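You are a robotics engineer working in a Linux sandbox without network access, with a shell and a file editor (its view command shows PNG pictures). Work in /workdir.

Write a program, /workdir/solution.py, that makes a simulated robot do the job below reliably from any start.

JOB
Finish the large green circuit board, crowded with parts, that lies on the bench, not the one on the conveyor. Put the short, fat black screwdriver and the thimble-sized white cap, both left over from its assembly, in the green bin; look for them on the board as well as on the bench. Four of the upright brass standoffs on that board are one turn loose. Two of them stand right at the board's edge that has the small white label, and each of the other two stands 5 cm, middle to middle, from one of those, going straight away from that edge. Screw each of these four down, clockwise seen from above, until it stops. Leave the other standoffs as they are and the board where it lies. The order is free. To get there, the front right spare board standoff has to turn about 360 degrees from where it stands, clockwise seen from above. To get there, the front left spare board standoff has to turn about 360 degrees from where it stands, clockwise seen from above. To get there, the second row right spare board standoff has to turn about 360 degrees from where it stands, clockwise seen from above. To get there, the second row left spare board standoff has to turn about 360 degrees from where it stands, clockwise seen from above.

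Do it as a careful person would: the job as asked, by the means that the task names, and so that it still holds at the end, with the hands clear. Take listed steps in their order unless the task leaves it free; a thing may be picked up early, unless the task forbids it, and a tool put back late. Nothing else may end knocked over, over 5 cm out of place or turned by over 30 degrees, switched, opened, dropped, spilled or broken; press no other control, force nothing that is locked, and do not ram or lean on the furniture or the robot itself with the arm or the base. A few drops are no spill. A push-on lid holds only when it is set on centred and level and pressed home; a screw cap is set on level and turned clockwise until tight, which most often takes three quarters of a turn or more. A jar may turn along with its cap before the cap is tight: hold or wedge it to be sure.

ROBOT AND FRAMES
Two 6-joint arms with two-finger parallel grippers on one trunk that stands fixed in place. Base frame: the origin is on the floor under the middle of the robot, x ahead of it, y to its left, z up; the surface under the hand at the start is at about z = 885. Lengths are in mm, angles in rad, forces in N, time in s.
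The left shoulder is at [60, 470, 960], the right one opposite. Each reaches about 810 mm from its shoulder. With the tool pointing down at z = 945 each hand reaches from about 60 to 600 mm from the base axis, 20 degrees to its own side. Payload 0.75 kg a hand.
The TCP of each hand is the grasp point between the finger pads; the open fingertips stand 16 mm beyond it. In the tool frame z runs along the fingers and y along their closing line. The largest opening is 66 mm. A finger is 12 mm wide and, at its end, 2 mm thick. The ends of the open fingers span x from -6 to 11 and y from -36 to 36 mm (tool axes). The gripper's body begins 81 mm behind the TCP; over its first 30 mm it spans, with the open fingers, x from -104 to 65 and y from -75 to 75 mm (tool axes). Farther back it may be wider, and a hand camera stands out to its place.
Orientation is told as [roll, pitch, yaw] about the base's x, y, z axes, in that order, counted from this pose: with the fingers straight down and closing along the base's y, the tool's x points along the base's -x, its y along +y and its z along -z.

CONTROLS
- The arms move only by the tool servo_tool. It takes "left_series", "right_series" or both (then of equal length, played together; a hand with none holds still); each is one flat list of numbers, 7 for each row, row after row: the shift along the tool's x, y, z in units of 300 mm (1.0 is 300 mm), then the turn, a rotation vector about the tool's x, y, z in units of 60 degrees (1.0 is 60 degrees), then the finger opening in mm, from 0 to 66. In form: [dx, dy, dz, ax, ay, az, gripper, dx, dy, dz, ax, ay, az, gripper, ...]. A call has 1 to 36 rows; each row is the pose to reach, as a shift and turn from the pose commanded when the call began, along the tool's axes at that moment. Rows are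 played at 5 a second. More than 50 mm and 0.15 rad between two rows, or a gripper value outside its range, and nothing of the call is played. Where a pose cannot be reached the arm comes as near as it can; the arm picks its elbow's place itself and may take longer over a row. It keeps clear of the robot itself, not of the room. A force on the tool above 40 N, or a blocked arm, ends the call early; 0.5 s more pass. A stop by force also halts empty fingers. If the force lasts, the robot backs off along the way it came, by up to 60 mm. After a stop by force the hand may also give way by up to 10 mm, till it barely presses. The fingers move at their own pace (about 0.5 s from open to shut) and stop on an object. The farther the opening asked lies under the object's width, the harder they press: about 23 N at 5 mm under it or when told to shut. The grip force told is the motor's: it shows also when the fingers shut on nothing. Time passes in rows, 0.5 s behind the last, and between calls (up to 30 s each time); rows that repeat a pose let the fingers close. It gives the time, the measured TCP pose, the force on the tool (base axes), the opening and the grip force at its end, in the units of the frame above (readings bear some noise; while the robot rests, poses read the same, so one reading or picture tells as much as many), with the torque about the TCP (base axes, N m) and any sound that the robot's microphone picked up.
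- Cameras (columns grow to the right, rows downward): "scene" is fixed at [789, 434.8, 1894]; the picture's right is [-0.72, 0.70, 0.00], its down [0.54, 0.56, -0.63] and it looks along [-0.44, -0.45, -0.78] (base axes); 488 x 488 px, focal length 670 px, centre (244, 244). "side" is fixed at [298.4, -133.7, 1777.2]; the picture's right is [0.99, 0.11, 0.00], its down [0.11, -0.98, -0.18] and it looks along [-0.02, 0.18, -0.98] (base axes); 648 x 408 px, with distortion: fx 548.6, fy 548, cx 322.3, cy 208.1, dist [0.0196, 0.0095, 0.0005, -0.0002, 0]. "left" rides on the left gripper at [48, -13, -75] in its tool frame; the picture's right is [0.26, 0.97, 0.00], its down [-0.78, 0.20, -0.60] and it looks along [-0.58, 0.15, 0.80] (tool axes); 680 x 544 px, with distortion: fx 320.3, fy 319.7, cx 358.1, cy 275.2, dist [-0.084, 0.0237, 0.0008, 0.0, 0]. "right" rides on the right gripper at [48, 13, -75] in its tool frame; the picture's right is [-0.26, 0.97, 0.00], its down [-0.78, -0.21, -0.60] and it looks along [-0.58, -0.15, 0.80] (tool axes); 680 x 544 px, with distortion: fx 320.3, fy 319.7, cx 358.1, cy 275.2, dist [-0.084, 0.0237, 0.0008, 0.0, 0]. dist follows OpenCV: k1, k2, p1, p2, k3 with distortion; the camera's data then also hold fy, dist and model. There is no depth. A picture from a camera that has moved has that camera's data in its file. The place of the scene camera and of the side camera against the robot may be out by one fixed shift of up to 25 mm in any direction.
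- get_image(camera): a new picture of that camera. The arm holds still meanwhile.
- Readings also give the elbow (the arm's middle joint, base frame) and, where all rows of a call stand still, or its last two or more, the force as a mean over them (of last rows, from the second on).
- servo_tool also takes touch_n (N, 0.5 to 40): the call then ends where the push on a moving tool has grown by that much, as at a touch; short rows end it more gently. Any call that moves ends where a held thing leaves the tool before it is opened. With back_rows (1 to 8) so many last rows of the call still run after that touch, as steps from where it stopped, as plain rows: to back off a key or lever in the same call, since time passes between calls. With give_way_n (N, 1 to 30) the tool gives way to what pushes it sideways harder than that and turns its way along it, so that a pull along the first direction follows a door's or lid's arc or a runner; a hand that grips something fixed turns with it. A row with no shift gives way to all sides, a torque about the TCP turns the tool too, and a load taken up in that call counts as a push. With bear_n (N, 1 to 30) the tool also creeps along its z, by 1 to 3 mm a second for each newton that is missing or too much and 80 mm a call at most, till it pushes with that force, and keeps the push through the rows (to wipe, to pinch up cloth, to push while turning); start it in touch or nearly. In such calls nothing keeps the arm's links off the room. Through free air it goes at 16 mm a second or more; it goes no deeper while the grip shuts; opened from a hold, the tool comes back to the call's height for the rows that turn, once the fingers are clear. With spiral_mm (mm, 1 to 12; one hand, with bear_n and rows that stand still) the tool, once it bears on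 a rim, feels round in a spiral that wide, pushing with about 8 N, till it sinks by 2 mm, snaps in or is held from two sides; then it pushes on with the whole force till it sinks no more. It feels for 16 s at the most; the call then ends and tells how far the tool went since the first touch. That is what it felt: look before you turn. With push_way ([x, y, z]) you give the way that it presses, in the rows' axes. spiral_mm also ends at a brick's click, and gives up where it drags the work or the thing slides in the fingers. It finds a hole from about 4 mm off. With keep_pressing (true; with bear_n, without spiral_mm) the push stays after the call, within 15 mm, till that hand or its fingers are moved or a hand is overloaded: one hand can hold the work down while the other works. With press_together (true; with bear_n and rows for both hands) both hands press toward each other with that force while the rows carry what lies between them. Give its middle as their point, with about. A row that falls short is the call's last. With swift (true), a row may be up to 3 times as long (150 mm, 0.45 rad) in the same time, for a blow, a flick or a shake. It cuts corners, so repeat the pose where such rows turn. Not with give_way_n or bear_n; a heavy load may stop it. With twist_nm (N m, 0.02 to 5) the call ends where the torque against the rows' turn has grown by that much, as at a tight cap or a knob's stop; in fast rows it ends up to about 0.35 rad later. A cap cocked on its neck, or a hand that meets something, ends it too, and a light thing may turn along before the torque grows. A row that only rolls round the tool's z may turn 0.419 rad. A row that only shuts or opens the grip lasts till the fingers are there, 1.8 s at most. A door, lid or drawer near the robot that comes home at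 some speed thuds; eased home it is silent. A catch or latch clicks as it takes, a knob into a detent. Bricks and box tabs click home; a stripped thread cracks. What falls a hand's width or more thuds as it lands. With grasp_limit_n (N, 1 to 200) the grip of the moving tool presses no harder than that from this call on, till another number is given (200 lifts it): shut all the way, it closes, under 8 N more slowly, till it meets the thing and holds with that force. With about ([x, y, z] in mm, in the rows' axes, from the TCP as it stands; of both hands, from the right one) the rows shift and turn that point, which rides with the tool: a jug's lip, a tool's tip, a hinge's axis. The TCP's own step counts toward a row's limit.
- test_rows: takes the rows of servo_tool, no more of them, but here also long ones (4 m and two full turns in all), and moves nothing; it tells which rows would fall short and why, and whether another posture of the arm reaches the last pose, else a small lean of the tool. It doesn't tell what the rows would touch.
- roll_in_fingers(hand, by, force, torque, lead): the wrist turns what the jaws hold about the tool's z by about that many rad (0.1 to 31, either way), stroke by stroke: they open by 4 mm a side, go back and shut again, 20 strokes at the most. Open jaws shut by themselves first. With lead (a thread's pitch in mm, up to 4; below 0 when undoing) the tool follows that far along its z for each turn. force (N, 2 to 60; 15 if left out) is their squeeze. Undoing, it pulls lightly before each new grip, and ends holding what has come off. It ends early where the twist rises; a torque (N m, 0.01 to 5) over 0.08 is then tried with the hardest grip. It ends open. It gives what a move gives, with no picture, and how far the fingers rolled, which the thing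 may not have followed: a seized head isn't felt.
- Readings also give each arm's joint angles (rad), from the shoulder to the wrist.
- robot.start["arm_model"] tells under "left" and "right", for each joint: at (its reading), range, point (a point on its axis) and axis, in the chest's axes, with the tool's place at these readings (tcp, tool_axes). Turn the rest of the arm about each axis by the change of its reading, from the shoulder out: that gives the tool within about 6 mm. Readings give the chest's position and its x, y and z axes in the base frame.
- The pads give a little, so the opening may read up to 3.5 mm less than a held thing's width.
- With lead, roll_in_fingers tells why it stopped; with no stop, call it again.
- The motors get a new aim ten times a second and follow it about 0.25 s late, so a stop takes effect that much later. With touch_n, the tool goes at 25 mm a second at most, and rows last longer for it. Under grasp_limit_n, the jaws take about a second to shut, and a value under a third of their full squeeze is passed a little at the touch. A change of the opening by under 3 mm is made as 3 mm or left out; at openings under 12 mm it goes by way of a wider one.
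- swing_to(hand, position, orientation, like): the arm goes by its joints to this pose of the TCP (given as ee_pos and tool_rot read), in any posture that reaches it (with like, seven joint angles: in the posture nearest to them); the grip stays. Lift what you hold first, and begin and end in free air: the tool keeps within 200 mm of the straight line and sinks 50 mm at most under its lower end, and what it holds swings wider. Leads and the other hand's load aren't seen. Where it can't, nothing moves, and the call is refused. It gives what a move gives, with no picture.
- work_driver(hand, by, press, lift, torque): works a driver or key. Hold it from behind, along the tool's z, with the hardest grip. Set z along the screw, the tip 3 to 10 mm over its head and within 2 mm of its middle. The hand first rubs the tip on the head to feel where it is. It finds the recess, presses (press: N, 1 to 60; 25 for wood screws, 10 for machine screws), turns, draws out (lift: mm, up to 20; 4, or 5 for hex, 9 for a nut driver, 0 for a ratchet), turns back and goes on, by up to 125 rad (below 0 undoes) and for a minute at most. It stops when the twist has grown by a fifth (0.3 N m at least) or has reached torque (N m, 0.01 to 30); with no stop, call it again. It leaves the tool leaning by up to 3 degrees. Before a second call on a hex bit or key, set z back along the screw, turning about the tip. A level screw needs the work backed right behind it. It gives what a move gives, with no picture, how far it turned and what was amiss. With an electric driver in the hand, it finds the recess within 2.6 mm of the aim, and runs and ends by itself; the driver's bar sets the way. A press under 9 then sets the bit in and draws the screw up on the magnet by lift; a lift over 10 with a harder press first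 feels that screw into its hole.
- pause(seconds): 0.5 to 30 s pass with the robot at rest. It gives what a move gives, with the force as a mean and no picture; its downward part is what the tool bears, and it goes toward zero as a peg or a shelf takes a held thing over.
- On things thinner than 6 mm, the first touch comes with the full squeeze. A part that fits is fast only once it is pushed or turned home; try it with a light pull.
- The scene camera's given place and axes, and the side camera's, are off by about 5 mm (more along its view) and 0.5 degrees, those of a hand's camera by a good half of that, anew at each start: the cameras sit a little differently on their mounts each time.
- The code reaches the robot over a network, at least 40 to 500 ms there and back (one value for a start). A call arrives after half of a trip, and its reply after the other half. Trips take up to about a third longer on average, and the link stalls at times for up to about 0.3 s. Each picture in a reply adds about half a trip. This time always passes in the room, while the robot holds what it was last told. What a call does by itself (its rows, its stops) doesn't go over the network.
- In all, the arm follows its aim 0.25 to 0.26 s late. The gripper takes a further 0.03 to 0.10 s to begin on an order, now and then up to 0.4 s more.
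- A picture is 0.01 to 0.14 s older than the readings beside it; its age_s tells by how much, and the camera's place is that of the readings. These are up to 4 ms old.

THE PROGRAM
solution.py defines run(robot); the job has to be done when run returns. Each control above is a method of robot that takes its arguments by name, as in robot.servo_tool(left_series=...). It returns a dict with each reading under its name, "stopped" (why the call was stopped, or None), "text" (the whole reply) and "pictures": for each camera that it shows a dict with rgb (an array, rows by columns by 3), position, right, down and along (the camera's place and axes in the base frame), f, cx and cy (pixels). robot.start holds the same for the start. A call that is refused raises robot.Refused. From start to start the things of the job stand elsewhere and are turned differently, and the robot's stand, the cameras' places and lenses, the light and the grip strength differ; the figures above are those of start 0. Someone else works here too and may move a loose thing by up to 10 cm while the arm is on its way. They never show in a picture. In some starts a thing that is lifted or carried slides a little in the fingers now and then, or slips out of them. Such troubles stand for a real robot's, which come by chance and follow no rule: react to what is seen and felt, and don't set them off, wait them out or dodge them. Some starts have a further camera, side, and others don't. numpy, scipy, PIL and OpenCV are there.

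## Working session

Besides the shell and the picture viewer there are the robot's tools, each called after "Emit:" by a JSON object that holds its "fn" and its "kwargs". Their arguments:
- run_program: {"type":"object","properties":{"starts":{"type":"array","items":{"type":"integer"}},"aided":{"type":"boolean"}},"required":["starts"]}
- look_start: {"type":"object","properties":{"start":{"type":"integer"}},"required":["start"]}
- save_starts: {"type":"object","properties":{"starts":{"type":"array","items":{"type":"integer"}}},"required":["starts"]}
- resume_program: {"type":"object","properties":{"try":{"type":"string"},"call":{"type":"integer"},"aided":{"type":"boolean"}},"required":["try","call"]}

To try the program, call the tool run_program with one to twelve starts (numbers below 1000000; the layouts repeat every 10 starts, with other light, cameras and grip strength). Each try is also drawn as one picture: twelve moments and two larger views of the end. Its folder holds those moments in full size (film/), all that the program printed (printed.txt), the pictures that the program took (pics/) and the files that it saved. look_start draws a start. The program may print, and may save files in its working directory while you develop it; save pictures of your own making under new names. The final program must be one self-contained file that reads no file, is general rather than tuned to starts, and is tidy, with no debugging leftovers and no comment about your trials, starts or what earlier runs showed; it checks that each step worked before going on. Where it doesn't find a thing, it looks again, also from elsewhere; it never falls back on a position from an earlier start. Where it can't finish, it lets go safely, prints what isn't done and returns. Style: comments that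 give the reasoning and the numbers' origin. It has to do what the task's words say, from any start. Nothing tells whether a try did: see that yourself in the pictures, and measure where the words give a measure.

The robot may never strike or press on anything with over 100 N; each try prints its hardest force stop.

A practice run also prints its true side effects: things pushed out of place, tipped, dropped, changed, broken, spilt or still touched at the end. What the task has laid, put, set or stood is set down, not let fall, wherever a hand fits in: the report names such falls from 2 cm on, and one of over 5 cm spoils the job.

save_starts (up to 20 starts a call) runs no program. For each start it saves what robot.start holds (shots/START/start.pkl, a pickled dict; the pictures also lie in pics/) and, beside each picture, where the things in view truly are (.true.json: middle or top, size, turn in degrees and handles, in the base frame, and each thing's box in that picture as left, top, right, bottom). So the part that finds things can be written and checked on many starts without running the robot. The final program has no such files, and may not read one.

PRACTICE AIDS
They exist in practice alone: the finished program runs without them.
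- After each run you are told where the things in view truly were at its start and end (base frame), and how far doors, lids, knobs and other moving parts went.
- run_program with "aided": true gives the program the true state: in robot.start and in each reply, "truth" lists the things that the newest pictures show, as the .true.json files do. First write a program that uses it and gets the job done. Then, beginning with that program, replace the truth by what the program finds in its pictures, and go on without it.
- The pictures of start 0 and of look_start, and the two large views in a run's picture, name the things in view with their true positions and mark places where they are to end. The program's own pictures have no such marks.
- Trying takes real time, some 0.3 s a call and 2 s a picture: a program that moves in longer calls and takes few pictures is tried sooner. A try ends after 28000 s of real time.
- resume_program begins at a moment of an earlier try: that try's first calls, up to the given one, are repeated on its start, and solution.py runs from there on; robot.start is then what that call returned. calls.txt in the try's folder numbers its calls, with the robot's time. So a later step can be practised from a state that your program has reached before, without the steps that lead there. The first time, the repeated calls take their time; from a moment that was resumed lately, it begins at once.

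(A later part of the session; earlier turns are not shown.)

```bash
cd /workdir && cat src/c_arm.py
```

```text
JOINTS = [0, 1, 3, 4, 5, 6]
SHOULDER = 1
WRIST = 200.0
CALIBRATION_SPREAD = np.r_[0.1, 0.015, 0.02, 0.06, 0.04, 0.06, 50, 50, 5, 4, 4, 5, 0.005, 0.005, 0.005]


def attitude(yaw, pitch=0.0, bank=0.0):
    return turn(UP * yaw) @ turn([bank, 0, 0]) @ turn([0, -pitch, 0]) @ DOWN


def finger_outline(width):
    points, ahead = [], []
    for side in (-1, 1):
        near = np.array([8.3, side * (width / 2 + 0.15), TIP])
        far = near - [10.0, 0, 0]
        for start, way, steps, sense in (
                (near, np.array([-1.0, 0, 0]), np.linspace(1.5, 8.5, 8), 1),
                (far, np.array([-0.15, 0, -1]), np.linspace(2, 7, 4), 1),
                (near + [0, side * 1.5, 0], np.array([0.2, side * 0.43, -1]), np.linspace(2, 18, 10), -1)):
            points += [start + t * way for t in steps]
            ahead += [start + (t + 0.01 * sense * side) * way for t in steps]
    return np.array(points), np.array(ahead)


class Arm:
    def __init__(self, robot, side):
        self.robot, self.side, self.state = robot, side, robot.start
        model = robot.start["arm_model"][side]
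        chest, origin = np.array(robot.start["chest axes"]).T, np.array(robot.start["chest position"])
        self.q0 = np.array(model["at"])[JOINTS]
        self.limits = np.array(model["range"])[JOINTS]
        self.pivots = np.array(model["point"])[JOINTS] @ chest.T + origin
        self.axes = np.array(model["axis"])[JOINTS] @ chest.T
        self.axes /= norm(self.axes)[:, None]
        self.p0 = chest @ model["tcp"] + origin
        self.R0 = Rotation.from_matrix(chest @ np.array(model["tool_axes"]).T).as_matrix()
        self.start_view = View(robot.start["pictures"][side])
        self.mount_R = self.R0.T @ self.start_view.R
        self.mount_c = self.R0.T @ (self.start_view.c - self.p0)
        self.outward = np.sign(self.pivots[1, 1])
        self.q, self.aim, self.way, self.grip = self.q0, self.q0, np.zeros(6), OPEN
        self.errors = np.zeros(15)
        self.prior, self.spread = np.zeros(15), CALIBRATION_SPREAD.copy()
        self.sightings, self.hidden, self.parked, self.adrift = [], None, False, False

    # ---- kinematics

    def chain(self, q):
        R, t, axes, pivots = np.eye(3), np.zeros(3), [], []
        for axis, pivot, angle in zip(self.axes, self.pivots, q - self.q0):
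            axes.append(R @ axis)
            pivots.append(R @ pivot + t)
            step = turn(axis * angle)
            R, t = R @ step, t + R @ (pivot - step @ pivot)
        p = R @ self.p0 + t
        return p, R @ self.R0, np.vstack([np.cross(axes, p - pivots).T, np.transpose(axes)])

    def unchain(self, p, R, q):
        weight = np.r_[[1 / 300] * 3, [1.0] * 3]
        for _ in range(40):
            p1, R1, jacobian = self.chain(q)
            error = np.r_[p - p1, turn_vector(R @ R1.T)] * weight
            if norm(error) < 1e-5:
                return q
            jacobian = jacobian * weight[:, None]
            step = np.linalg.solve(jacobian.T @ jacobian + 1e-4 * np.eye(6), jacobian.T @ error)
            q = q + step * min(1.0, 0.5 / max(np.abs(step).max(), 1e-9))
        return None

    def pose(self, q=None):
        p, R, _ = self.chain((self.q if q is None else q) + self.errors[:6])
        return p + self.errors[6:9], R

    def shoulder(self):
        return self.pivots[1] + self.errors[6:9]

    def stretch(self, p, R):
        return norm(p - WRIST * R[..., 2] - self.shoulder())

    def joints_for(self, p, R, seed=None):
        if seed is None:
            out = p[:2] - self.shoulder()[:2]
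            seed = np.array([-self.outward * np.arctan2(out[1], out[0]), 0.3, 1.2, 0, 1.6, 0])
            seed[5] = turn_vector(self.pose(seed)[1].T @ R)[2] * np.sign(self.axes[5] @ self.R0[:, 2])
        q = self.unchain(p - self.errors[6:9], R, seed + self.errors[:6])
        if q is None:
            return None
        q = q - self.errors[:6]
        inside = np.all((q > self.limits[:, 0] + 0.05) & (q < self.limits[:, 1] - 0.05))
        return q if inside else None

    def softness(self, q):
        p, R = self.pose(q)
        radius = norm((p - WRIST * R[:, 2] - self.shoulder())[:2])
        sag = np.array([0, -0.049 * radius, -7.0, 0, 0, 0])
        friction = np.array([2.7, 3.5 + 0.033 * radius, 7.5, 2.6, 4.5, 2.8])
        return sag / 1000, friction / 1000

    # ---- motion

    def reading(self, name):
        return np.array(self.state[f"{self.side}_{name}"])

    def call(self, control, **arguments):
        try:
            self.state = getattr(self.robot, control)(**arguments)
        except self.robot.Refused as refusal:
            raise Trouble(f"the robot refused a move of the {self.side} arm: {refusal}") from refusal
        R = Rotation.from_euler("xyz", self.reading("tool_rot")).as_matrix() @ DOWN
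        q = self.reading("joint angles")[JOINTS]
        exact = self.unchain(self.reading("ee_pos"), R, q)
        self.q = q if exact is None else exact
        return self.state["stopped"]

    def command(self, aims, **options):
        p0, R0, _ = self.chain(self.aim)
        rows = []
        for last, aim in zip([self.aim, *aims], aims):
            (p1, R1, _), (p2, R2, _) = self.chain(last), self.chain(aim)
            parts = 1 + int(max(norm(p2 - p1) / 45, norm(turn_vector(R1.T @ R2)) / 0.145))
            for part in range(parts):
                p, R, _ = self.chain(last + (aim - last) * (part + 1) / parts)
                rows += [*(R0.T @ (p - p0) / 300), *(turn_vector(R0.T @ R) / (np.pi / 3)), self.grip]
        stopped = self.call("servo_tool", **{f"{self.side}_series": [float(x) for x in rows]}, **options)
        self.aim = aims[-1]
        if stopped:
            self.aim, self.way, self.adrift = self.q + 0.7 * self.softness(self.q)[0], np.zeros(6), True
        return stopped

    def follow(self, path):
        sag, friction = self.softness(self.q)
        offset = np.clip(self.aim - self.q - sag - self.way * friction, -0.03, 0.03)
        held, aims = self.q, []
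        for q in path:
            moving = np.abs(q - held) > 0.001
            self.way, held = np.where(moving, np.sign(q - held), self.way), np.where(moving, q, held)
            sag, friction = self.softness(q)
            aims.append(q + sag + self.way * friction + offset * np.exp(-norm((q - self.q)[:5]) / 0.2))
        stopped = self.command(aims + aims[-1:])
        if stopped:
            raise Trouble(f"the {self.side} arm was {stopped}")

    def move(self, p, R=None, step=25.0):
        start, start_R = self.pose()
        p, R = np.asarray(p, float), start_R if R is None else R
        goal = self.joints_for(p, R)
        if goal is None:
            raise Trouble(f"the {self.side} hand cannot reach {np.round(p)}")
        swing = max(norm(turn_vector(start_R.T @ R)), abs(goal[5] - self.q[5]))
        count = int(np.ceil(max(norm(p - start) / step, swing / 0.08, 1)))
        path = []
        for s in np.arange(1, count + 1) / count:
            q = self.q + s * (goal - self.q)
            straight = self.joints_for(start + s * (p - start), self.pose(q)[1], q)
            path.append(q if straight is None else straight)
        self.parked = False
        for first in range(0, count, 30):
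            self.follow(path[first:first + 30])

    def nudge(self, p, R):
        here, here_R = self.pose()
        weight = np.array([1.0, 1.0, 1.0, 25.0, 25.0, 25.0])
        jacobian = self.chain(self.q + self.errors[:6])[2] * weight[:, None]
        jacobian[:, SHOULDER] = 0.0
        error = np.r_[p - here, turn_vector(R @ here_R.T)] * weight
        self.follow([self.q + 0.8 * np.linalg.lstsq(jacobian, error, rcond=None)[0]] * 2)

    def relax(self):
        if self.way.any():
            slack, self.way = self.aim - self.way * self.softness(self.q)[1], np.zeros(6)
            self.command([slack] * 2)

    def ease_down(self, p, R, tolerance=1.2):
        for height in (12.0, 4.0, 0.0):
            if self.pose()[0][2] > p[2] + height + 3:
                self.move(p + height * UP, R, step=4.0 + height / 3)
        self.relax()
        for allowed in np.linspace(tolerance, 3.0, 8):
            off = norm(self.pose()[0] - p)
            if off < allowed:
                return
            if off > 7:
                self.move(p, R, step=4.0)
            else:
                self.nudge(p, R)
            self.relax()

    def fingers(self, width, force=200.0):
        self.grip = float(width)
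        self.command([self.aim] * 2, grasp_limit_n=force)
        return self.opening()

    def opening(self):
        return float(self.reading("grip_width"))

    def roll(self, angle):
        count = int(np.ceil(abs(angle) / 0.14))
        way = np.eye(6)[5] * np.sign(self.axes[5] @ self.R0[:, 2])
        return self.command([self.aim + way * angle * (i + 1) / count for i in range(count)])

    def rest_place(self):
        return self.pivots[1] + [200, -130 * self.outward, 130]

    def anchor(self):
        p = self.rest_place()
        self.call("swing_to", hand=self.side, position=p.tolist(), orientation=[0.0, 0.0, 0.0])
        self.aim, self.way, self.parked, self.adrift = self.unchain(p, DOWN, self.q), np.zeros(6), True, False

    def within_reach(self, p, R):
        wrist = p - WRIST * R[:, 2] - self.shoulder()
        allowed = np.sqrt(max(REACH ** 2 - wrist[2] ** 2, 0.0))
        return p - wrist * [1, 1, 0] * max(0.0, 1 - allowed / norm(wrist[:2]))

    def rise(self, z):
        p, R = self.pose()
        if p[2] < z - 3:
            self.move(self.within_reach(np.append(p[:2], z), R), R, step=12.0)

    def travel(self, p, R):
        here, here_R = self.pose()
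        near = norm((p - here)[:2]) < 15 and norm(turn_vector(here_R.T @ R)) < 0.3
        if not near:
            self.rise(BENCH + 90)
            if p[2] < BENCH + 87:
                self.move(self.within_reach(np.append(p[:2], BENCH + 90), R), R)
        self.move(p, R)

    def park(self):
        if not self.parked:
            self.travel(self.rest_place(), DOWN)
            self.parked = True

    # ---- the hand's camera

    def place_camera(self, view):
        p, R = self.pose(view.q)
        view.c = p + R @ (self.mount_c + self.errors[9:12])
        view.R = R @ turn(self.errors[12:]) @ self.mount_R

    def look(self):
        view = View(self.robot.get_image(camera=self.side)["pictures"][self.side])
        R = view.R @ self.mount_R.T
        q = self.unchain(view.c - R @ self.mount_c, R, self.q)
        view.q = self.q = self.q if q is None else q
        view.arm = self
        self.place_camera(view)
        return view

    def vantage(self, point, distance, roll, lean, back):
        out = point[:2] - self.shoulder()[:2]
        bearing = np.arctan2(out[1], out[0])
        for lean in np.arange(lean, 1.05, 0.05):
            R = attitude(bearing, lean) @ turn([0, 0, -roll])
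            p = point - R @ [-back, 0, distance]
            if self.stretch(p, R) < REACH - 30 and self.joints_for(p, R) is not None:
                return p, R
        raise Trouble(f"the {self.side} hand cannot look at {np.round(point)}")

    def calibrate(self):
        def misfit(errors):
            self.errors = errors
            parts = [(errors - self.prior) / self.spread]
            for view, points, pixels in self.sightings:
                self.place_camera(view)
                parts.append((view.project(points) - pixels).ravel() / 0.7)
            return np.concatenate(parts)

        misfit(least_squares(misfit, self.errors, x_scale=self.spread, loss="cauchy", f_scale=2.5).x)
        return [norm(view.project(points) - pixels) for view, points, pixels in self.sightings]

    def find_fingers(self, views):
        grey = cv2.GaussianBlur(np.max([view.image.mean(2) for view in views], 0), (0, 0), 0.7)
        view = copy.copy(views[0])
        view.R, view.c = self.mount_R, self.mount_c
        points, ahead = finger_outline(self.opening())
        along = view.project(ahead) - view.project(points)
        outward = along[:, ::-1] * [-1, 1] / norm(along)[:, None]
        shift = np.zeros(3)
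        for reach, step, gap in ((13.0, 1.0, 3.0), (1.5, 0.15, 1.2)):
            t = np.arange(-reach, reach + step / 2, step)
            shifts = shift + np.array(list(itertools.product(t, t, t)))
            pixels = view.project(points - shifts[:, None])
            outer, inner = (np.minimum(sample(grey, pixels + s * gap * outward), 1.0) for s in (1, -1))
            contrast = (outer - inner).mean(1)
            shift = shifts[contrast.argmax()]
        if contrast.max() > 0.25:
            self.prior[9:12], self.spread[9:12] = shift, [0.3, 0.3, 0.5]
            self.errors[9:12] = shift
        dark = cv2.morphologyEx((grey < 0.45).astype(np.uint8), cv2.MORPH_OPEN, np.ones((5, 5)))
        _, labels, stats, _ = cv2.connectedComponentsWithStats(dark)
        self.hidden = cv2.dilate(dark * (stats[labels, cv2.CC_STAT_AREA] > 5000), np.ones((7, 7))) > 0
```

```bash
cd /workdir && cat src/d_things.py src/e_plan.py
```

```text
BIN_FLOOR_HALF = np.array([72.0, 44.0])
BIN_FLOOR, BIN_RIM = BENCH + 3.0, BENCH + 44.0
BIN_BODY = [(-76, 47, 0), (75, 47, 0), (-80, 49, 30), (-23, 49, 44), (76, 49, 44)]
BIN_FLANGE = (-23, 81.5, -52.3, 52.3, 44, 41)
BIN_WALLS = [(-81, -73, -49, 49, 30), (72, 82, -53, 53, 44), (-81, -50, -49, -44, 37), (-81, -50, 44, 49, 37),
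             (-50, 82, -53, -44, 44), (-50, 82, 44, 53, 44)]
BLACK_PARTS = [(-4, 24, -83, -53, 32), (-4, 23, 40, 98, 32), (57, 69, -8, 13, 18), (57, 69, -88, -67, 18)]
BOARD_PARTS = ([(-128, 128, -114, 114, 5), (-128, -60, -114, 114, 28), (105, 128, -114, 114, 25), (70, 78, -114, 114, 20)]
               + BLACK_PARTS + [(u - 4, u + 4, v - 4, v + 4, 33) for u, v in STANDOFFS])
HANDLE = [(-19.5, 10.0), (-17, 15.0), (-11, 17.8), (-1, 18.0), (8, 16.8), (18, 13.2), (22, 12.8), (25, 13.5), (28, 13.0),
          (28, 3.0), (73, 3.0)]
HANDLE_AXIS = 16.5


def corners(u0, u1, v0, v1, top, bottom=0.0):
    return np.array(list(itertools.product((u0, u1), (v0, v1), (BENCH + bottom, BENCH + top))))


BIN_SOLIDS = [[(u, side * v, BENCH + z) for u, v, z in BIN_BODY for side in (-1, 1)], corners(*BIN_FLANGE)]


def circle(radius):
    return radius * np.array([heading(angle) for angle in np.arange(16) * np.pi / 8])


def disc(radius):
    size = 2 * int(round(radius)) + 1
    return cv2.getStructuringElement(cv2.MORPH_ELLIPSE, (size, size))


class Patch:
    def __init__(self, view, centre, half, step, z):
        self.view, self.step = view, step
        self.points = grid(centre, half, step, z)
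        pixels = view.project(self.points)
        self.colour = sample(view.image, pixels)
        self.high, self.low = self.colour.max(2), self.colour.min(2)
        self.grey = (self.high - self.low < 0.06 + 0.14 * self.high) | (self.low > 0.85)
        self.white = np.where(self.grey, self.high, self.low)
        steep = norm(self.points[..., :2] - view.c[:2]) < 1.8 * (view.c[2] - z)
        self.seen = steep & (sample(np.float32(~view.arm.hidden), pixels) > 0.9)

    def cells(self, points):
        eye, origin = self.view.c, self.points[0, 0]
        cast = eye + (points - eye) * (origin[2] - eye[2]) / (points[:, 2:] - eye[2])
        return (cast - origin)[:, :2] / self.step

    def covered(self, solids):
        canvas = np.zeros(self.points.shape[:2], np.uint8)
        for solid in solids:
            cv2.fillConvexPoly(canvas, cv2.convexHull(np.int32(np.round(16 * self.cells(solid)[:, ::-1]))), 1, shift=4)
        return canvas

    def around(self, image, inner, outer):
        kernel = np.float32(disc(outer / self.step))
        hole = disc(inner / self.step) if inner else np.zeros((1, 1))
        kernel -= np.pad(hole, (len(kernel) - len(hole)) // 2)
        return cv2.filter2D(np.float32(image), -1, kernel / kernel.sum())

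    def peaks(self, score, least, apart, count):
        score = score + 1e-7 * np.arange(len(score))[:, None] + 1e-9 * np.arange(len(score))
        cells = np.argwhere((score >= cv2.dilate(score, disc(apart / self.step))) & (score > least))
        cells = sorted(map(tuple, cells), key=lambda cell: -score[cell])
        return [self.points[cell] for cell in cells[:count]]


def wide_patch(view, step, z):
    return Patch(view, view.on_plane([[view.K[0, 2], 170]], z)[0], min(1.2 * (view.c[2] - z), 330), step, z)


def best_of(places, least=-np.inf):
    return max((place for place in places if place and place.score > least), key=lambda place: place.score, default=None)


def fit_outline(view, evidence, solids, guess, z, size, band, stages):
    for step, reach, yaws in stages:
        patch, frame = Patch(view, guess.xy, size + reach, step, z), Patch(view, guess.xy, size, step, z)
        signs, fits = np.float32(evidence(patch)), []
        shifts = grid([0, 0], reach, step, 0)
        for yaw in guess.yaw + np.radians(yaws):
            shape = frame.covered(map(Place(guess.xy, yaw).world, solids))
            inner, outer = shape - cv2.erode(shape, disc(band / step)), cv2.dilate(shape, disc(band / step)) - shape
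            kernel = np.float32(inner / inner.sum() - outer / outer.sum()) / 2
            score = cv2.matchTemplate(signs, kernel, cv2.TM_CCORR) - 2e-4 * norm(shifts)
            cell = np.unravel_index(score.argmax(), score.shape)
            fits.append(Place(guess.xy + shifts[cell][:2], yaw, score[cell]))
        guess = best_of(fits)
    return guess


def bin_evidence(patch, board):
    red, green, blue = np.moveaxis(cv2.blur(patch.colour, (3, 3)), 2, 0)
    is_green = green > 1.2 * np.maximum(red, blue) + 0.03
    on_board = patch.covered([board.world(corners(-132, 132, -118, 118, 25))]) > 0
    return np.where(is_green, 1.0, np.where(patch.high < 0.45, 0.0, -1.0)) * (patch.seen & ~on_board)


def spot_bin(view, scene):
    def evidence(patch):
        return bin_evidence(patch, scene.board)

    patch = wide_patch(view, 4.0, BIN_RIM)
    stages = [(3.0, 75, np.arange(0, 360, 6)), (2.0, 12, np.r_[-6:7:2, 174:187:2]), (1.0, 4, [-2, -1, 0, 1, 2, 180])]
    return best_of((fit_outline(view, evidence, BIN_SOLIDS, Place(point), BIN_RIM, 150, 6, stages)
                    for point in patch.peaks(patch.around(evidence(patch) > 0, 0, 60), 0.15, 90, 2)), 0.1)


def bin_in_place(view, scene):
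    patch = Patch(view, scene.bin.xy, 220, 1.0, BIN_RIM)
    shape = np.float32(patch.covered(map(scene.bin.world, BIN_SOLIDS)))
    inside = cv2.erode(shape, disc(4)) - cv2.erode(shape, disc(14))
    outside = cv2.dilate(shape, disc(14)) - cv2.dilate(shape, disc(4))
    agreement = bin_evidence(patch, scene.board) * (inside - outside)
    return np.sum(agreement < 0) < 0.2 * np.sum(agreement != 0)


def spot_screwdriver(view, scene):
    def evidence(patch, gleam=0.0):
        fixed = patch.covered([scene.board.world(corners(*box)) for box in BLACK_PARTS]) > 0
        light = cv2.morphologyEx(patch.high, cv2.MORPH_OPEN, disc(gleam / patch.step))
        return np.where(patch.grey & (light < 0.52), 1.0 * ~fixed, -1.0) * patch.seen

    def fit(point):
        stages = [(1.0, 16, np.arange(0, 360, 8)), (0.5, 2, np.arange(-6, 7, 2))]
        whole = fit_outline(view, lambda patch: evidence(patch, 2.5), solids, Place(point), z, 84, 4, stages)
        handle = fit_outline(view, evidence, solids[:-1], whole, z, 50, 4, [(0.5, 2, [0])])
        return Place(handle.xy, handle.yaw, (handle.score + whole.score) / 2)

    z = BENCH + 1.5 + HANDLE_AXIS
    rings = [circle(radius)[:, ::-1] + [u, 0, z] for u, radius in HANDLE]
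    solids = [np.vstack(pair) for pair in zip(rings, rings[1:])]
    patch = wide_patch(view, 2.0, z)
    signs = evidence(patch)
    blobs = patch.around(signs, 0, 14) - patch.around(signs > 0, 32, 40)
    return best_of(map(fit, patch.peaks(blobs * scene.reachable(patch.points), 0.3, 25, 3)), 0.35)


def match_upright_cap(view, point, floor):
    patch, frame = (Patch(view, point, half, 0.5, floor + 18) for half in (24, 20))
    base = np.append(point[:2], floor)

    def drum(radius, low, high):
        return frame.covered([np.vstack([base + circle(radius) + height * UP for height in (low, high)])])

    shape, top = drum(9, 0, 11) | drum(4.7, 11, 18), np.median(frame.white[drum(3, 18, 18) > 0])
    near, core = cv2.dilate(shape, disc(6)), np.float32(cv2.erode(shape, disc(2)))
    ground = min(np.median(frame.white[near == 0]) / top, 0.95)
    model = ground * (1 - 0.4 * cv2.GaussianBlur(np.float32(drum(9, 0, 0)), (0, 0), 6))
    side, shoulder = 0.3 + 0.3 * ground, 0.65 + 0.18 * ground
    for radius, low, high, shade in ((9, 0, 11, side), (9, 11, 11, shoulder), (4.7, 11, 18, 0.62), (4.7, 18, 18, 1.0)):
        model[drum(radius, low, high) > 0] = shade
    model = cv2.GaussianBlur(model, (0, 0), 1.5)
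    likeness = np.nan_to_num(cv2.matchTemplate(patch.white, model, cv2.TM_CCOEFF_NORMED, mask=near), posinf=0.0)
    misfit = cv2.matchTemplate(patch.white * patch.grey / top, model, cv2.TM_SQDIFF, mask=core) / core.sum()
    score = likeness - 10 * misfit
    cell = np.unravel_index(score.argmax(), score.shape)
    return Place(grid(point, 4, 0.5, 0)[cell], 0.0, score[cell])


def spot_upright_cap(view, scene):
    patch = wide_patch(view, 1.0, BENCH + 19)
    pale = patch.grey & (patch.white > 0.4) & patch.seen
    top = np.maximum(patch.around(patch.white, 0, 3), 0.1)
    ring = patch.around(patch.white * pale, 5, 8) / np.maximum(patch.around(pale, 5, 8), 0.01)
    contrast = (1 - ring / top) * (patch.around(pale, 0, 7) > 0.8) * (top > 0.7) * scene.reachable(patch.points)
    return best_of((match_upright_cap(view, point, scene.floor(point)) for point in patch.peaks(contrast, 0.07, 6, 30)), 0.6)


def cap_surface():
    faces = [((0, -9), (9, -9), (0, -1), 1.0), ((9, -9), (9, 2), (1, 0), 1.0), ((9, 2), (4.7, 2), (0, 1), 0.78),
             ((4.7, 2), (4.7, 9), (1, 0), 1.0), ((4.7, 9), (0, 9), (0, 1), 1.0)]
    rows = []
    for start, end, (out, up), light in faces:
        for radius, height in np.linspace(start, end, 34):
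            for angle in np.linspace(0, 2 * np.pi, int(20 * radius) + 1):
                rows.append([*(radius * heading(angle) + height * UP), *(out * heading(angle) + up * UP), light])
    return np.split(np.array(rows), [3, 6], axis=1)


CAP_SURFACE = cap_surface()
FALLEN = [turn([np.pi, 0, 0])] + [turn(np.pi / 2 * heading(angle)) for angle in np.arange(20) * np.pi / 10]


def match_fallen_cap(view, point, floor, R):
    patch, frame = (Patch(view, point, half, 0.5, floor + 9) for half in (32, 22))
    points, normals, light = CAP_SURFACE
    points, normals = points @ R.T + [*point[:2], floor + 9], normals @ R.T
    facing = np.nonzero(((view.c - points) * normals).sum(1) > 0)[0]
    order = facing[np.argsort(-norm(points[facing] - view.c))]
    cells = tuple(np.clip(np.round(frame.cells(points[order])), 0, len(frame.points) - 1).astype(int).T)
    shape = np.zeros(frame.white.shape, np.uint8)
    shape[cells] = 1
    near, core = cv2.dilate(shape, disc(8)), np.float32(cv2.erode(shape, disc(2)))
    top = max(np.percentile(frame.white[shape > 0], 85), 0.1)
    ground = min(np.median(frame.white[near == 0]) / top, 0.95)
    footprint = frame.covered([circle(9) + [*point[:2], floor]])
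    model = ground * (1 - 0.5 * cv2.GaussianBlur(np.float32(footprint), (0, 0), 8))
    side = 0.3 + 0.3 * ground
    model[cells] = light[order, 0] * (side + (1 - side) * np.maximum(normals[order, 2], -0.3))
    model = cv2.GaussianBlur(model, (0, 0), 1.5)
    likeness = np.nan_to_num(cv2.matchTemplate(patch.white, model, cv2.TM_CCOEFF_NORMED, mask=near), posinf=0.0)
    misfit = cv2.matchTemplate(patch.white * patch.grey / top, model, cv2.TM_SQDIFF, mask=core) / core.sum()
    score = likeness - 10 * misfit
    cell = np.unravel_index(score.argmax(), score.shape)
    return Place(grid(point, 10, 0.5, 0)[cell], 0.0, score[cell])


def spot_fallen_cap(view, scene):
    patch = wide_patch(view, 1.0, BENCH + 12)
    pale = patch.grey & (patch.white > 0.3) & patch.seen
    slope = np.array(np.gradient(cv2.GaussianBlur(patch.white, (0, 0), 1.0))) * cv2.erode(np.uint8(pale), disc(2))
    down, across = slope / np.maximum(np.hypot(*slope), 0.06)
    a, b, c = (cv2.GaussianBlur(product, (0, 0), 7) for product in (down * down, across * across, down * across))
    score = (a * b - c * c) * (patch.around(pale, 0, 8) > 0.9) * (patch.around(patch.white, 0, 6) > 0.5)
    score *= scene.reachable(patch.points)
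    board = np.all(np.abs(scene.board.local(patch.points)[..., :2]) < BOARD_HALF, -1)
    points = patch.peaks(score * ~board, 1e-4, 9, 5) + patch.peaks(score * board, 1e-4, 9, 4)
    return best_of((match_fallen_cap(view, point, scene.floor(point), R) for point in points for R in FALLEN), 0.7)


def spot_cap_in_bin(view, scene):
    patch = Patch(view, scene.bin.xy, 90, 1.0, BIN_FLOOR + 9)
    u, v = BIN_FLOOR_HALF
    inside = np.all([patch.covered([scene.bin.world(corners(-u, u, -v, v, z, z))]) for z in (12, 44)], 0)
    others = [place.world(corners(*box)) for thing, place in scene.places.items() if thing is not CAP
              for box in thing.boxes()]
    red, green, blue = np.moveaxis(cv2.blur(patch.colour, (3, 3)), 2, 0)
    pale = patch.grey & (green < 1.06 * np.maximum(red, blue)) & (green > 0.3)
    share = patch.around(pale & patch.seen & inside & (patch.covered(others) == 0), 0, 7)
    return best_of(Place(point, 0.0, 0.5) for point in patch.peaks(share, 0.65, 10, 1))


def spot_cap(view, scene):
    found = spot_upright_cap(view, scene)
    if found is None and CAP in scene.touched:
        found = spot_fallen_cap(view, scene) or spot_cap_in_bin(view, scene)
    return found


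class Thing:
    def __init__(self, name, balls, hold, bites, width, opening, force, spot):
        self.name, self.balls, self.hold, self.bites = name, np.array(balls, float), np.array(hold, float), bites
        self.width, self.opening, self.force, self.spot = width, opening, force, spot
        self.round = len(balls) == 1

    def boxes(self):
        return [(u - radius, u + radius, -radius, radius, z + radius + 3) for u, _, z, radius in self.balls]


CAP = Thing("cap", [(0, 0, 9, 9)], (0, 0, 7.0), (4.0,), (7.0, 20.5), 34.0, 10.0, spot_cap)
SCREWDRIVER = Thing("screwdriver", [(-5, 0, 16.5, 16.5), (5, 0, 16.5, 16), (16, 0, 16.5, 12)] + [(u, 0, 16.5, 3) for u in range(34, 71, 9)],
                    (8, 0, 16.5), (11.0, 8.0, 5.0), (22.0, 39.0), 44.0, 200.0, spot_screwdriver)


def hand_points(width):
    points = [[x, side * y, TIP - back]
              for back in range(0, 61, 5)
              for x in (-1.7 - 0.15 * back, 3.3, 8.3 + 0.2 * back)
              for y in (width / 2, width / 2 + 1.5 + 0.43 * back) for side in (-1, 1)]
    points += [[x, y, -81] for x in np.linspace(-104, 65, 8) for y in np.linspace(-75, 75, 7)]
    points += [[x, y, -70] for x in (35, 62) for y in (-30, 0, 30)]
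    return np.array(points)


def boxes_at(place, boxes):
    return [[*place.world([(u0 + u1) / 2, (v0 + v1) / 2, 0])[:2], place.yaw, (u1 - u0) / 2, (v1 - v0) / 2, BENCH + top]
            for u0, u1, v0, v1, top in boxes]


def clearances(points, boxes):
    x, y, yaw, half_u, half_v, top = np.transpose(boxes)
    offset = ((points[:, :1] - x) + 1j * (points[:, 1:2] - y)) * np.exp(-1j * yaw)
    beyond = np.stack([np.abs(offset.real) - half_u, np.abs(offset.imag) - half_v, points[:, 2:] - top], -1)
    return (norm(np.maximum(beyond, 0)) + np.minimum(beyond.max(-1), 0)).min(1)


PITCHES = np.radians(np.arange(0, 43, 3))
BANKS = np.radians([0, -4, 4, -9, 9, -14, 14])
RELEASE = 8.0


class Grip:
    def __init__(self, thing, place, floor, p, R, width):
        self.thing, self.source, self.width = thing, (p, R), width
        self.pad = (place.world(thing.hold) + floor * UP - p) @ R * [1, 0, 1]
        self.body = (place.world(thing.balls[:, :3]) - place.world(thing.hold)) @ R + self.pad
        self.axis, self.up = heading(place.yaw) @ R, UP @ R
        self.middle = (self.body[0] + self.body[-1] + (thing.balls[-1, 3] - thing.balls[0, 3]) * self.axis) / 2

    def laid(self, p, R):
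        axis = R @ self.axis
        return Place(p + R @ self.pad - self.thing.hold[0] * axis, np.arctan2(axis[1], axis[0]))

    def tilt(self, R):
        if self.thing.round:
            return np.arccos(np.clip((R @ self.up)[..., 2], -1, 1))
        return np.abs(np.arcsin((R @ self.axis)[..., 2]))


def attitudes(yaws, thing, lean=0.0):
    angles = np.array(list(itertools.product(yaws, BANKS[:1] if thing.round else BANKS, PITCHES[PITCHES >= lean])))
    return angles, Rotation.from_euler("ZXY", angles * [1, 1, -1]).as_matrix() @ DOWN


def choose(arm, costs, positions, turns, points, boxes, room, radii=0.0):
    stretch = arm.stretch(positions, turns)
    costs = np.where(stretch < REACH - 2, costs + 0.015 * np.maximum(stretch - (REACH - 20), 0), np.inf)
    best, limit, boxes = None, 10.0, np.array(boxes)
    for i in np.argsort(costs):
        if costs[i] >= limit:
            break
        p, R = positions[i], turns[i]
        lift, placed = arm.within_reach(p + 50 * UP, R) - p, points @ R.T + p
        low = placed[:, 2] < BIN_RIM + room + 15
        margins = np.broadcast_to(radii, low.shape)[low]
        gap = room
        for share in (0, 0.3, 0.6):
            gap = (clearances(placed[low] + share * lift, boxes) - margins).min(initial=gap)
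            cost = costs[i] + 0.05 * (room - gap) + 0.1 * max(3.0 - gap, 0.0)
            if gap < -3 or cost >= limit:
                break
        else:
            q = arm.joints_for(p, R)
            if q is not None and abs(q[5]) < 2.8:
                best, limit = (cost, p, R), cost
    return best


def cheapest(plans):
    return min(filter(None, plans), key=lambda plan: plan[0], default=None)


def plan_grasp(arm, thing, place, floor, boxes, lean=0.0, room=10.0):
    yaws = np.radians(np.arange(0, 360, 15)) if thing.round else [place.yaw, place.yaw + np.pi]
    angles, turns = (np.concatenate([part] * len(thing.bites)) for part in attitudes(yaws, thing, lean))
    bites = np.repeat(thing.bites, len(angles) // len(thing.bites))
    hand, hold = hand_points(thing.opening), place.world(thing.hold) + floor * UP
    positions = hold - 3.3 * turns[:, :, 0] - (TIP - bites[:, None]) * turns[:, :, 2]
    positions[:, 2] = np.maximum(positions[:, 2], floor + 1.5 - (turns[:, 2] @ hand.T).min(1))
    out = hold - arm.shoulder()
    costs = angles[:, 2] + 2 * np.abs(angles[:, 1]) + 0.1 * (1 - np.cos(angles[:, 0] - np.arctan2(out[1], out[0])))
    return choose(arm, costs + 0.03 * (bites.max() - bites), positions, turns, hand, boxes, room)


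def plan_release(arm, grip, spot, yaws, floor, boxes):
    thing, hand = grip.thing, hand_points(grip.width + RELEASE)
    angles, turns = attitudes(yaws, thing)
    positions = np.append(spot[:2], 0) - turns @ grip.middle
    lowest = np.minimum((turns[:, 2] @ grip.body.T - thing.balls[:, 3]).min(1), (turns[:, 2] @ hand.T).min(1))
    positions[:, 2] = floor + 1.0 - lowest
    tilt = grip.tilt(turns)
    costs = 0.5 * angles[:, 2] + 2 * np.abs(angles[:, 1]) + 1.1 * tilt + 10 * (tilt > 0.4)
    radii = np.r_[np.zeros(len(hand)), thing.balls[:, 3]]
    return choose(arm, costs, positions, turns, np.vstack([hand, grip.body]), boxes, 12.0, radii)
```

```bash
cd /workdir && cat src/f_job.py dev/hook.py
```

```text
LOOSE = {"front right": (0, 90), "second row right": (2, 90), "front left": (1, 75), "second row left": (3, -100)}
STROKE = np.radians(60)
HOLD = np.array([1.2, 0.0, 11.0])
CARRY = BIN_RIM + 12.0
RELAY = 0.8


class Job:
    def __init__(self, robot):
        self.left, self.right = self.arms = Arm(robot, "left"), Arm(robot, "right")
        self.board = self.bin = None
        self.places, self.views, self.strokes = {}, [], dict.fromkeys(LOOSE, 0)
        self.touched, self.retry, self.undone = set(), 0, []

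    # ---- looking

    def nearest(self, point):
        return min(self.arms, key=lambda arm: norm(point[:2] - arm.shoulder()[:2]))

    def other(self, arm):
        return self.left if arm is self.right else self.right

    def look(self, arm):
        return arm.look()

    def look_at(self, arm, point, distance, roll=0.0, lean=0.0, back=0.0):
        self.other(arm).park()
        roll += 0.25 * self.retry * (-1) ** self.retry
        arm.travel(*arm.vantage(np.append(point[:2], BENCH + 20), distance, roll, lean, back))
        if arm.grip != OPEN:
            arm.fingers(OPEN)
        self.views.append(self.look(arm))
        return self.views[-1]

    def sweep(self, arms):
        for roll, distance in ((0.0, 230), (0.9, 170)):
            for arm in arms:
                for x, y in ((330, 220), (330, 60), (470, 80), (470, 250), (360, 400)):
                    yield self.look_at(arm, np.array([x, y * arm.outward]), distance, roll * arm.outward)

    def find_board(self):
        starts = [arm.start_view for arm in self.arms if self.board is None]
        for view in itertools.chain(starts, self.sweep(self.arms)):
            match = recognise_board(view)
            if match:
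                self.board = match[0]
                return
        raise Trouble("the circuit board was not found")

    def check_board(self):
        view = self.look_at(self.nearest(self.board.xy), self.board.xy, 200, back=35)
        match = recognise_board(view)
        if match:
            self.board = (follow_board(view, match[0]) or match)[0]

    def calibrate(self, arm):
        views, side, arm.sightings = [], arm.outward, []
        stations = [((-40, 0), 170, 0.0, 0.2), ((-50, 0), 140, 1.0, 0.1), ((-60, -30), 110, -0.7, 0.0),
                    ((-40, 200), 190, 0.6, 0.0), ((0, 20), 120, 0.3, 0.6),
                    ((-70, 40), 200, -0.4, 0.0), ((0, 60), 200, 1.3, 0.3), ((-90, 0), 130, 0.4, 0.3)]
        for (u, v), distance, roll, lean in stations:
            view = self.look_at(arm, self.board.world([u, v * side, 0]), distance, roll * side, lean)
            views.append(view)
            tops = standoff_tops(self.board)
            if arm.sightings:
                which, pixels = pair_up(view, tops, find_rings(view, self.board.xy, 160), 6.0)
            else:
                _, which, pixels = recognise_board(view) or (None, [], None)
            if len(which):
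                arm.sightings.append((view, tops[which], pixels))
                arm.calibrate()
            if len(views) < 5 or not arm.sightings:
                continue
            arm.find_fingers(views)
            arm.sightings = [(view, points[miss < 2.5], pixels[miss < 2.5])
                             for (view, points, pixels), miss in zip(arm.sightings, arm.calibrate())]
            counts = [len(miss) for miss in arm.calibrate()]
            if sum(count >= 3 for count in counts) >= 3 and sum(counts) >= 15:
                for view in self.views:
                    view.arm.place_camera(view)
                return
        raise Trouble(f"the {arm.side} hand's camera could not be calibrated on the board")

    def survey(self):
        for arm in self.arms:
            arm.anchor()
        self.find_board()
        for arm in self.arms:
            self.calibrate(arm)

    # ---- standoffs

    def sight_standoff(self, arm, index):
        view = self.look(arm)
        self.board, top = follow_board(view, self.board, index) or (self.board, None)
        return view, top

    def straddle(self, arm, index, yaw):
        top = standoff_tops(self.board)[index]
        out = top - arm.shoulder()
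        R = attitude(self.board.yaw + yaw)
        while arm.stretch(top - R @ HOLD, R) > REACH - 17 and R[2, 2] < -0.9:
            R = turn(0.01 * np.cross(out, UP) / norm(out[:2])) @ R
        for _ in range(60):
            if arm.joints_for(top, R) is None:
                R = R @ turn([0, 0, 0.05])
        arm.travel(top - 45 * R[:, 2], R)
        arm.fingers(14.0)
        arm.ease_down(top - 27 * R[:, 2], R)
        _, top = self.sight_standoff(arm, index)
        if top is None:
            arm.rise(BENCH + 90)
            self.survey()
            raise Trouble("the standoff was not where it should be")
        arm.ease_down(top - R @ HOLD, R)
        _, closer = self.sight_standoff(arm, index)
        return (top if closer is None else closer) - R @ HOLD, R

    def stroke(self, arm, goal, R, angle):
        off = arm.pose()[0] - goal
        if norm(off[:2]) > 1.3 or not -1.5 < off[2] < 2.0:
            arm.ease_down(goal, R, 1.0)
        held = 5.0 < arm.fingers(0.0, 15.0) < 9.0 and not arm.roll(angle) and 5.0 < arm.opening() < 9.0
        arm.fingers(14.0)
        if not held:
            raise Trouble("the standoff was not held through the stroke")
        arm.roll(turn_vector(arm.pose(arm.aim)[1].T @ R)[2])

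    def screw_down(self, name):
        def angle():
            view, top = self.sight_standoff(arm, index)
            return hexagon_angle(view, goal + R @ HOLD if top is None else top)

        index, yaw = LOOSE[name]
        arm = self.nearest(standoff_tops(self.board)[index])
        self.other(arm).park()
        goal, R = self.straddle(arm, index, np.radians(yaw) + STROKE / 2)
        while self.strokes[name] < 7:
            self.stroke(arm, goal, R, STROKE)
            self.strokes[name] += 1
        after = angle()
        for _ in range(12):
            self.stroke(arm, goal, R, STROKE / 2)
            before, after = after, angle()
            if np.cos(6 * (after - before)) > np.cos(6 * np.radians(12)):
                break
        else:
            self.undone.append(f"the {name} standoff was turned well past one turn, but its stop could not be seen")
        arm.rise(STANDOFF_TOP + 45)

    # ---- loose things

    def floor(self, point):
        point = np.append(point[:2], 0)
        if self.in_bin(point):
            return BIN_FLOOR
        return BENCH + (2.0 if np.all(np.abs(self.board.local(point)[:2]) < BOARD_HALF) else 0.0)

    def reachable(self, points):
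        return np.min([norm(points[..., :2] - arm.shoulder()[:2]) for arm in self.arms], 0) < 740

    def in_bin(self, points):
        return self.bin is not None and bool(np.all(np.abs(self.bin.local(points)[..., :2]) < BIN_FLOOR_HALF + 3))

    def obstacles(self, but):
        boxes = boxes_at(self.board, BOARD_PARTS) + boxes_at(self.bin, BIN_WALLS)
        for thing, place in self.places.items():
            if thing is not but:
                boxes += boxes_at(place, thing.boxes())
        return boxes

    def search(self, spot, last, distance, sure):
        def look(xy, distance, roll=0.0):
            arm = self.nearest(xy)
            return spot(self.look_at(arm, xy, distance, roll * arm.outward, back=0.35 * (distance - 100)), self)

        def leads():
            if last is not None:
                yield last
                yield look(last.xy, 230, 0.5)
            seen = [found for found in (spot(view, self) for view in self.views[-16:]) if found]
            yield from sorted(seen, key=lambda found: -found.score)
            for view in self.sweep(self.arms[::-1]):
                yield spot(view, self)

        tried = []
        for lead in leads():
            while lead:
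                visits = sum(norm(lead.xy - xy) < 25 for xy in tried)
                if visits > 1:
                    break
                tried.append(lead.xy)
                lead = look(lead.xy, distance, 0.8 * visits)
                if lead and lead.score > sure and norm(lead.xy - tried[-1]) < 40:
                    return lead
        return None

    def find_bin(self):
        found = self.search(spot_bin, self.bin, 210, 0.45)
        if found is None:
            raise Trouble("the green bin was not found")
        self.bin = found

    def find(self, thing):
        place = self.search(thing.spot, self.places.get(thing), 120, 0.42)
        if place is None:
            raise Trouble(f"the {thing.name} was not found")
        self.places[thing] = place
        return place

    def grasp_for(self, arm, thing, lean):
        place = self.places[thing]
        return plan_grasp(arm, thing, place, self.floor(place.xy), self.obstacles(thing), lean)

    def holds(self, arm, thing):
        return thing.width[0] < arm.opening() < thing.width[1]

    def pick(self, arm, thing, lean):
        self.other(arm).park()
        for _ in range(4):
            plan = self.grasp_for(arm, thing, lean)
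            if plan is None:
                raise Trouble(f"the {thing.name} is out of the {arm.side} hand's reach")
            _, p, R = plan
            arm.travel(arm.within_reach(p + 75 * UP, R), R)
            if arm.grip != OPEN:
                arm.fingers(OPEN)
            arm.move(arm.within_reach(p + 55 * UP, R), R)
            view = self.look(arm)
            self.board = (follow_board(view, self.board) or [self.board])[0]
            expected, place = self.places[thing], thing.spot(view, self)
            if place is None:
                raise Trouble(f"the {thing.name} is no longer where it was")
            self.places[thing] = place
            if norm(place.xy - expected.xy) < 8 and (thing.round or np.cos(place.yaw - expected.yaw) > 0.95):
                break
        else:
            raise Trouble(f"the {thing.name} does not keep its place")
        _, p, R = self.grasp_for(arm, thing, lean) or plan
        arm.fingers(thing.opening)
        self.touched.add(thing)
        arm.move(arm.within_reach(p + 36 * UP, R), R)
        arm.ease_down(p, R)
        arm.fingers(0.0, thing.force)
        if not self.holds(arm, thing):
            raise Trouble(f"the fingers missed the {thing.name}")
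        return Grip(thing, place, self.floor(place.xy), *arm.pose(), arm.opening())

    def carry(self, arm, grip, p, R):
        z = CARRY - min(-TIP, *((grip.body @ way[2] - grip.thing.balls[:, 3]).min() for way in (R, arm.pose()[1])))
        arm.rise(z)
        arm.move(arm.within_reach(np.append(p[:2], z), R), R, step=15.0)
        if not self.holds(arm, grip.thing):
            raise Trouble(f"the {grip.thing.name} slipped out of the fingers")

    def set_down(self, arm, grip, p, R):
        self.places[grip.thing] = grip.laid(p, R)
        arm.ease_down(p, R, 2.0)
        arm.fingers(min(arm.opening() + RELEASE, OPEN))
        arm.rise(BIN_RIM + 35)

    def bin_spot(self, arm, grip):
        if grip.thing.round:
            spots, yaws = itertools.product(range(-52, 53, 8), range(-24, 25, 12)), np.arange(0, 360, 30)
        else:
            spots, yaws = [(-17, 0), (17, 0)], np.add.outer([0, 180], [0, -12, 12, -24, 24]).ravel()
        boxes, yaws = self.obstacles(grip.thing), self.bin.yaw + np.radians(yaws)
        return cheapest(plan_release(arm, grip, self.bin.world([u, v, 0]), yaws, BIN_FLOOR, boxes) for u, v in spots)

    def free_bench(self, points):
        free = np.zeros(points.shape[:2], bool)
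        for view in self.views:
            colour = sample(view.image, view.project(points))
            free |= (colour.min(2) > 0.6) & (colour.min(2) > 0.82 * colour.max(2))
        return free

    def relay_spot(self, giver, taker, grip):
        thing, boxes = grip.thing, self.obstacles(grip.thing)
        step, points = 4.0, grid([400, 0], 300, 4.0, BENCH)
        room = step * cv2.distanceTransform(self.free_bench(points).astype(np.uint8), cv2.DIST_L2, 3)
        options = []
        for spot in points[::3, ::3][room[::3, ::3] > 28]:
            far = [norm((spot - arm.shoulder())[:2]) for arm in (giver, taker)]
            if far[0] < 705 and far[1] < 650:
                options.append((max(far[0] - 540, 0) + max(far[1] - 540, 0), spot))
        best = None
        for _, spot in sorted(options, key=lambda option: option[0])[:80]:
            out = spot - giver.shoulder()
            for yaw in np.arctan2(out[1], out[0]) + np.radians([0, -25, 25, -50, 50]):
                plan = plan_release(giver, grip, spot, [yaw], BENCH, boxes)
                if plan is None or (best and plan[0] + RELAY >= best[0]):
                    continue
                cost, p, R = plan
                place = grip.laid(p, R)
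                cells = np.round((place.world(thing.balls[:, :3])[:, :2] - points[0, 0, :2]) / step).astype(int)
                margin = (room[tuple(np.clip(cells, 0, len(room) - 1).T)] - thing.balls[:, 3]).min()
                take = plan_grasp(taker, thing, place, BENCH, boxes, room=25.0) if margin > 8 else None
                if take:
                    cost += RELAY + take[0] + 0.02 * max(25 - margin, 0)
                    if best is None or cost < best[0]:
                        best = cost, p, R
        return best

    def destination(self, arm, grip):
        plan = self.bin_spot(arm, grip)
        if arm is self.nearest(self.bin.xy) or (plan and plan[0] < RELAY):
            return plan
        return cheapest([plan, self.relay_spot(arm, self.other(arm), grip)])

    def route(self, thing):
        place, best, tried = self.places[thing], None, set()
        for lean, arm in itertools.product(np.radians([0, 14, 23, 32]), self.arms):
            grasp = self.grasp_for(arm, thing, lean)
            if grasp is None or grasp[0] in tried or (best and grasp[0] + 0.2 >= best[0]):
                continue
            tried.add(grasp[0])
            grip = Grip(thing, place, self.floor(place.xy), *grasp[1:], thing.width[1] - 4)
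            onward = self.bin_spot(arm, grip) if lean else self.destination(arm, grip)
            best = cheapest([best, onward and (grasp[0] + onward[0], arm, lean)])
        if best is None:
            raise Trouble(f"neither hand can bring the {thing.name} to the bin")
        return best[1:]

    def bring(self, arm, grip):
        plan = self.destination(arm, grip)
        if plan is None:
            raise Trouble(f"there is no room to set the {grip.thing.name} down")
        _, p, R = plan
        self.carry(arm, grip, p, R)
        if self.in_bin(p + R @ grip.middle) and not bin_in_place(self.look(arm), self):
            raise Trouble("the bin is no longer where it was")
        self.set_down(arm, grip, p, R)

    def stow(self, thing):
        if self.retry:
            self.check_board()
        for trips in itertools.count():
            self.find_bin()
            if self.in_bin(self.find(thing).world(thing.balls[:, :3])):
                return
            if trips == 3:
                raise Trouble(f"the {thing.name} does not come to lie in the bin")
            arm, lean = self.route(thing)
            grip = self.pick(arm, thing, lean)
            try:
                self.bring(arm, grip)
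            except Trouble:
                if arm.grip == 0 and self.holds(arm, thing):
                    self.carry(arm, grip, *grip.source)
                    self.set_down(arm, grip, *grip.source)
                else:
                    self.places[thing] = grip.laid(*arm.pose())
                raise

    def let_go(self):
        for arm in self.arms:
            if arm.grip == 0:
                arm.fingers(min(arm.opening() + RELEASE, OPEN))
            arm.rise(BIN_RIM + 35)
            if arm.adrift:
                arm.park()
                arm.anchor()

    def withdraw(self):
        for arm in self.arms:
            arm.park()

    def attempt(self, task, step, *arguments, tries=5):
        for self.retry in range(tries):
            try:
                if self.retry:
                    self.let_go()
                step(*arguments)
                return True
            except Trouble as trouble:
                reason = trouble
                self.noted(trouble)
        if task:
            self.undone.append(f"could not {task}: {reason}")
        with contextlib.suppress(Trouble):
            self.let_go()
        return False

    def noted(self, trouble):
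        print('   TROUBLE', trouble)


def run(robot):
    job = Job(robot)
    if job.attempt("begin the job", job.survey):
        for name in LOOSE:
            job.attempt(f"screw down the {name} standoff", job.screw_down, name)
        job.attempt(None, job.find, CAP, tries=1)
        for thing in (SCREWDRIVER, CAP):
            job.attempt(f"put the {thing.name} in the bin", job.stow, thing)
    job.attempt("take the hands clear", job.withdraw)
    print("\n".join(job.undone) or "All four standoffs are tight; the screwdriver and the cap are in the bin.")


# ---------------- dev hook: logs views, truth
import pickle, sys, time, traceback
np.set_printoptions(precision=1,suppress=True,linewidth=200)
LOG=[]; TRUE={}; JOB=[None]; USE_TRUTH=set()
def tm(rep): return {t['name'].replace(' spare board standoff',''):t for t in rep.get('truth',[]) if 'centre' in t}
class Spy:
    def __init__(s,r): s.r=r; s.start=r.start; s.Refused=r.Refused; s.n=0; TRUE.update(tm(r.start))
    def __getattr__(s,k):
        def f(**kw):
            rep=getattr(s.r,k)(**kw); s.n+=1
            if rep.get('stopped'): print('   STOP call',s.n,rep['stopped'][:110])
            if k=='get_image': s.last=rep
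            return rep
        return f
def to_world(t,job,truth):
    if 'spare circuit board' not in truth: return None
    b=truth['spare circuit board']; B=Place(b['centre'],np.radians(b['yaw']+90)); W=job.board
    yaw=np.radians(t.get('yaw',0))-B.yaw+W.yaw; p=W.world(B.local(t['centre']))
    if t['name']=='stubby screwdriver': p=p-26*heading(yaw)
    pl=Place(p,yaw,1); pl.z=p[2]; pl.tilt=t.get('tilt'); return pl
NAMES=dict(cap='white dust cap',screwdriver='stubby screwdriver',bin='green pass bin')
_look=Job.look
def look(self,arm):
    v=_look(self,arm); rep=arm.robot.last; now=tm(rep)
    for n in NAMES.values():
        if n in now and n in TRUE and norm(np.subtract(now[n]['centre'],TRUE[n]['centre']))>2.5: print('   mv',n[-6:],*np.int32(now[n]['centre']),'t',now[n].get('tilt'),end=';')
    TRUE.update(now); v.truth=dict(TRUE); v.now=now; v.pic=rep['pictures'][arm.side]; v.grip=arm.opening(); v.why=[f.name for f in traceback.extract_stack()[-5:-1]]; v.n=arm.robot.n
    v.board=self.board; v.bin=self.bin; JOB[0]=self; LOG.append(v); return v
Job.look=look
def wrap(kind,f):
    def g(view,job,*a,**k):
        got=f(view,job,*a,**k); n=NAMES[kind]
        t=to_world(view.truth[n],job,view.truth) if n in view.truth else None
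        if kind in USE_TRUTH: return t if n in view.now else None
        if t and got:
            d=got.xy-t.xy; a=0 if kind=='cap' else np.degrees(got.yaw-t.yaw); a=(a+180)%360-180
            if (norm(d)>6 or abs(a)>10) and view is LOG[-1] and got.score>.4: print('   ERR',kind,view.n,view.why[-2:],d,'%.0f'%a,'score %.2f'%got.score)
        elif view is LOG[-1] and not got and 'calibrate' not in view.why and 'sight_standoff' not in view.why and kind!='bin': print('   none',kind,view.n,end='')
        return got
    return g
CAP.spot=wrap('cap',spot_cap); SCREWDRIVER.spot=wrap('screwdriver',spot_screwdriver); spot_bin=wrap('bin',spot_bin)
_cal=Job.calibrate
def cal(self,arm):
    _cal(self,arm); m=arm.calibrate(); print('cal',sum(len(x) for x in m),end='; ')
Job.calibrate=cal
ED=[]; ST=[]; CM=[]
_ed=Arm.ease_down
def ed(self,p,R,*a):
    n=self.robot.n; _ed(self,p,R,*a); off=self.pose()[0]-p; who=traceback.extract_stack()[-2].name; ED.append((who,self.robot.n-n,off))
    if norm(off)>2.5: print('   ease',who,self.side,self.robot.n,off,'pitch %.0f'%np.degrees(np.arccos(min(1,-R[2,2]))))
    return off
Arm.ease_down=ed
_sa=hexagon_angle
def hexagon_angle(a,b):
    r=_sa(a,b); ST.append('%.0f'%np.degrees(r)); return r
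_sdn=Job.set_down
def sdn(self,arm,grip,p,R):
    pt=lambda R:np.degrees(np.arccos(min(1,-R[2,2])))
    print('\n  ',grip.thing.name[:3],arm.side,'w%.0f b%.0f p%.0f ->'%(grip.width,TIP-grip.pad[2],pt(grip.source[1])),np.int32(p[:2]),'p%.0f t%.0f'%(pt(R),np.degrees(grip.tilt(R))),end=''); return _sdn(self,arm,grip,p,R)
Job.set_down=sdn
_cmd=Arm.command
def cmd(self,aims,**k):
    q=self.q; r=_cmd(self,aims,**k); CM.append((self.robot.n,self.side,traceback.extract_stack()[-2].name,q,aims,self.q,np.zeros((2,6)),self.reading('wrist_force'),r)); return r
Arm.command=cmd
_sd=Job.screw_down
def sd(self,name):
    ST.clear()
    try: _sd(self,name)
    finally: print(name,TRUE.get(name,{}).get('now'),*ST,end='; ')
Job.screw_down=sd
_run=run
def run(robot):
    try: _run(Spy(robot))
    finally:
        job=JOB[0]; out=[]
        for v in LOG:
            v.arm.place_camera(v); T={}
            for k,n in NAMES.items():
                if n in v.truth and v.board is not None:
                    class J: board=v.board
                    t=to_world(v.truth[n],J,v.truth)
                    if t: T[k]=(t.xy,t.yaw,t.z,t.tilt,n in v.now)
            out.append(dict(pic=v.pic,R=v.R,c=v.c,side=v.arm.side,q=v.q,pose=v.arm.pose(v.q),grip=v.grip,why=v.why,n=v.n,T=T,truth=v.truth,board=v.board and (v.board.xy,v.board.yaw),bin=v.bin and (v.bin.xy,v.bin.yaw)))
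        pickle.dump(dict(cm=CM,ed=ED,views=out,hidden={a.side:a.hidden for a in job.arms}),open('log.pkl','wb')); print('cpu %.0f'%time.process_time())
```

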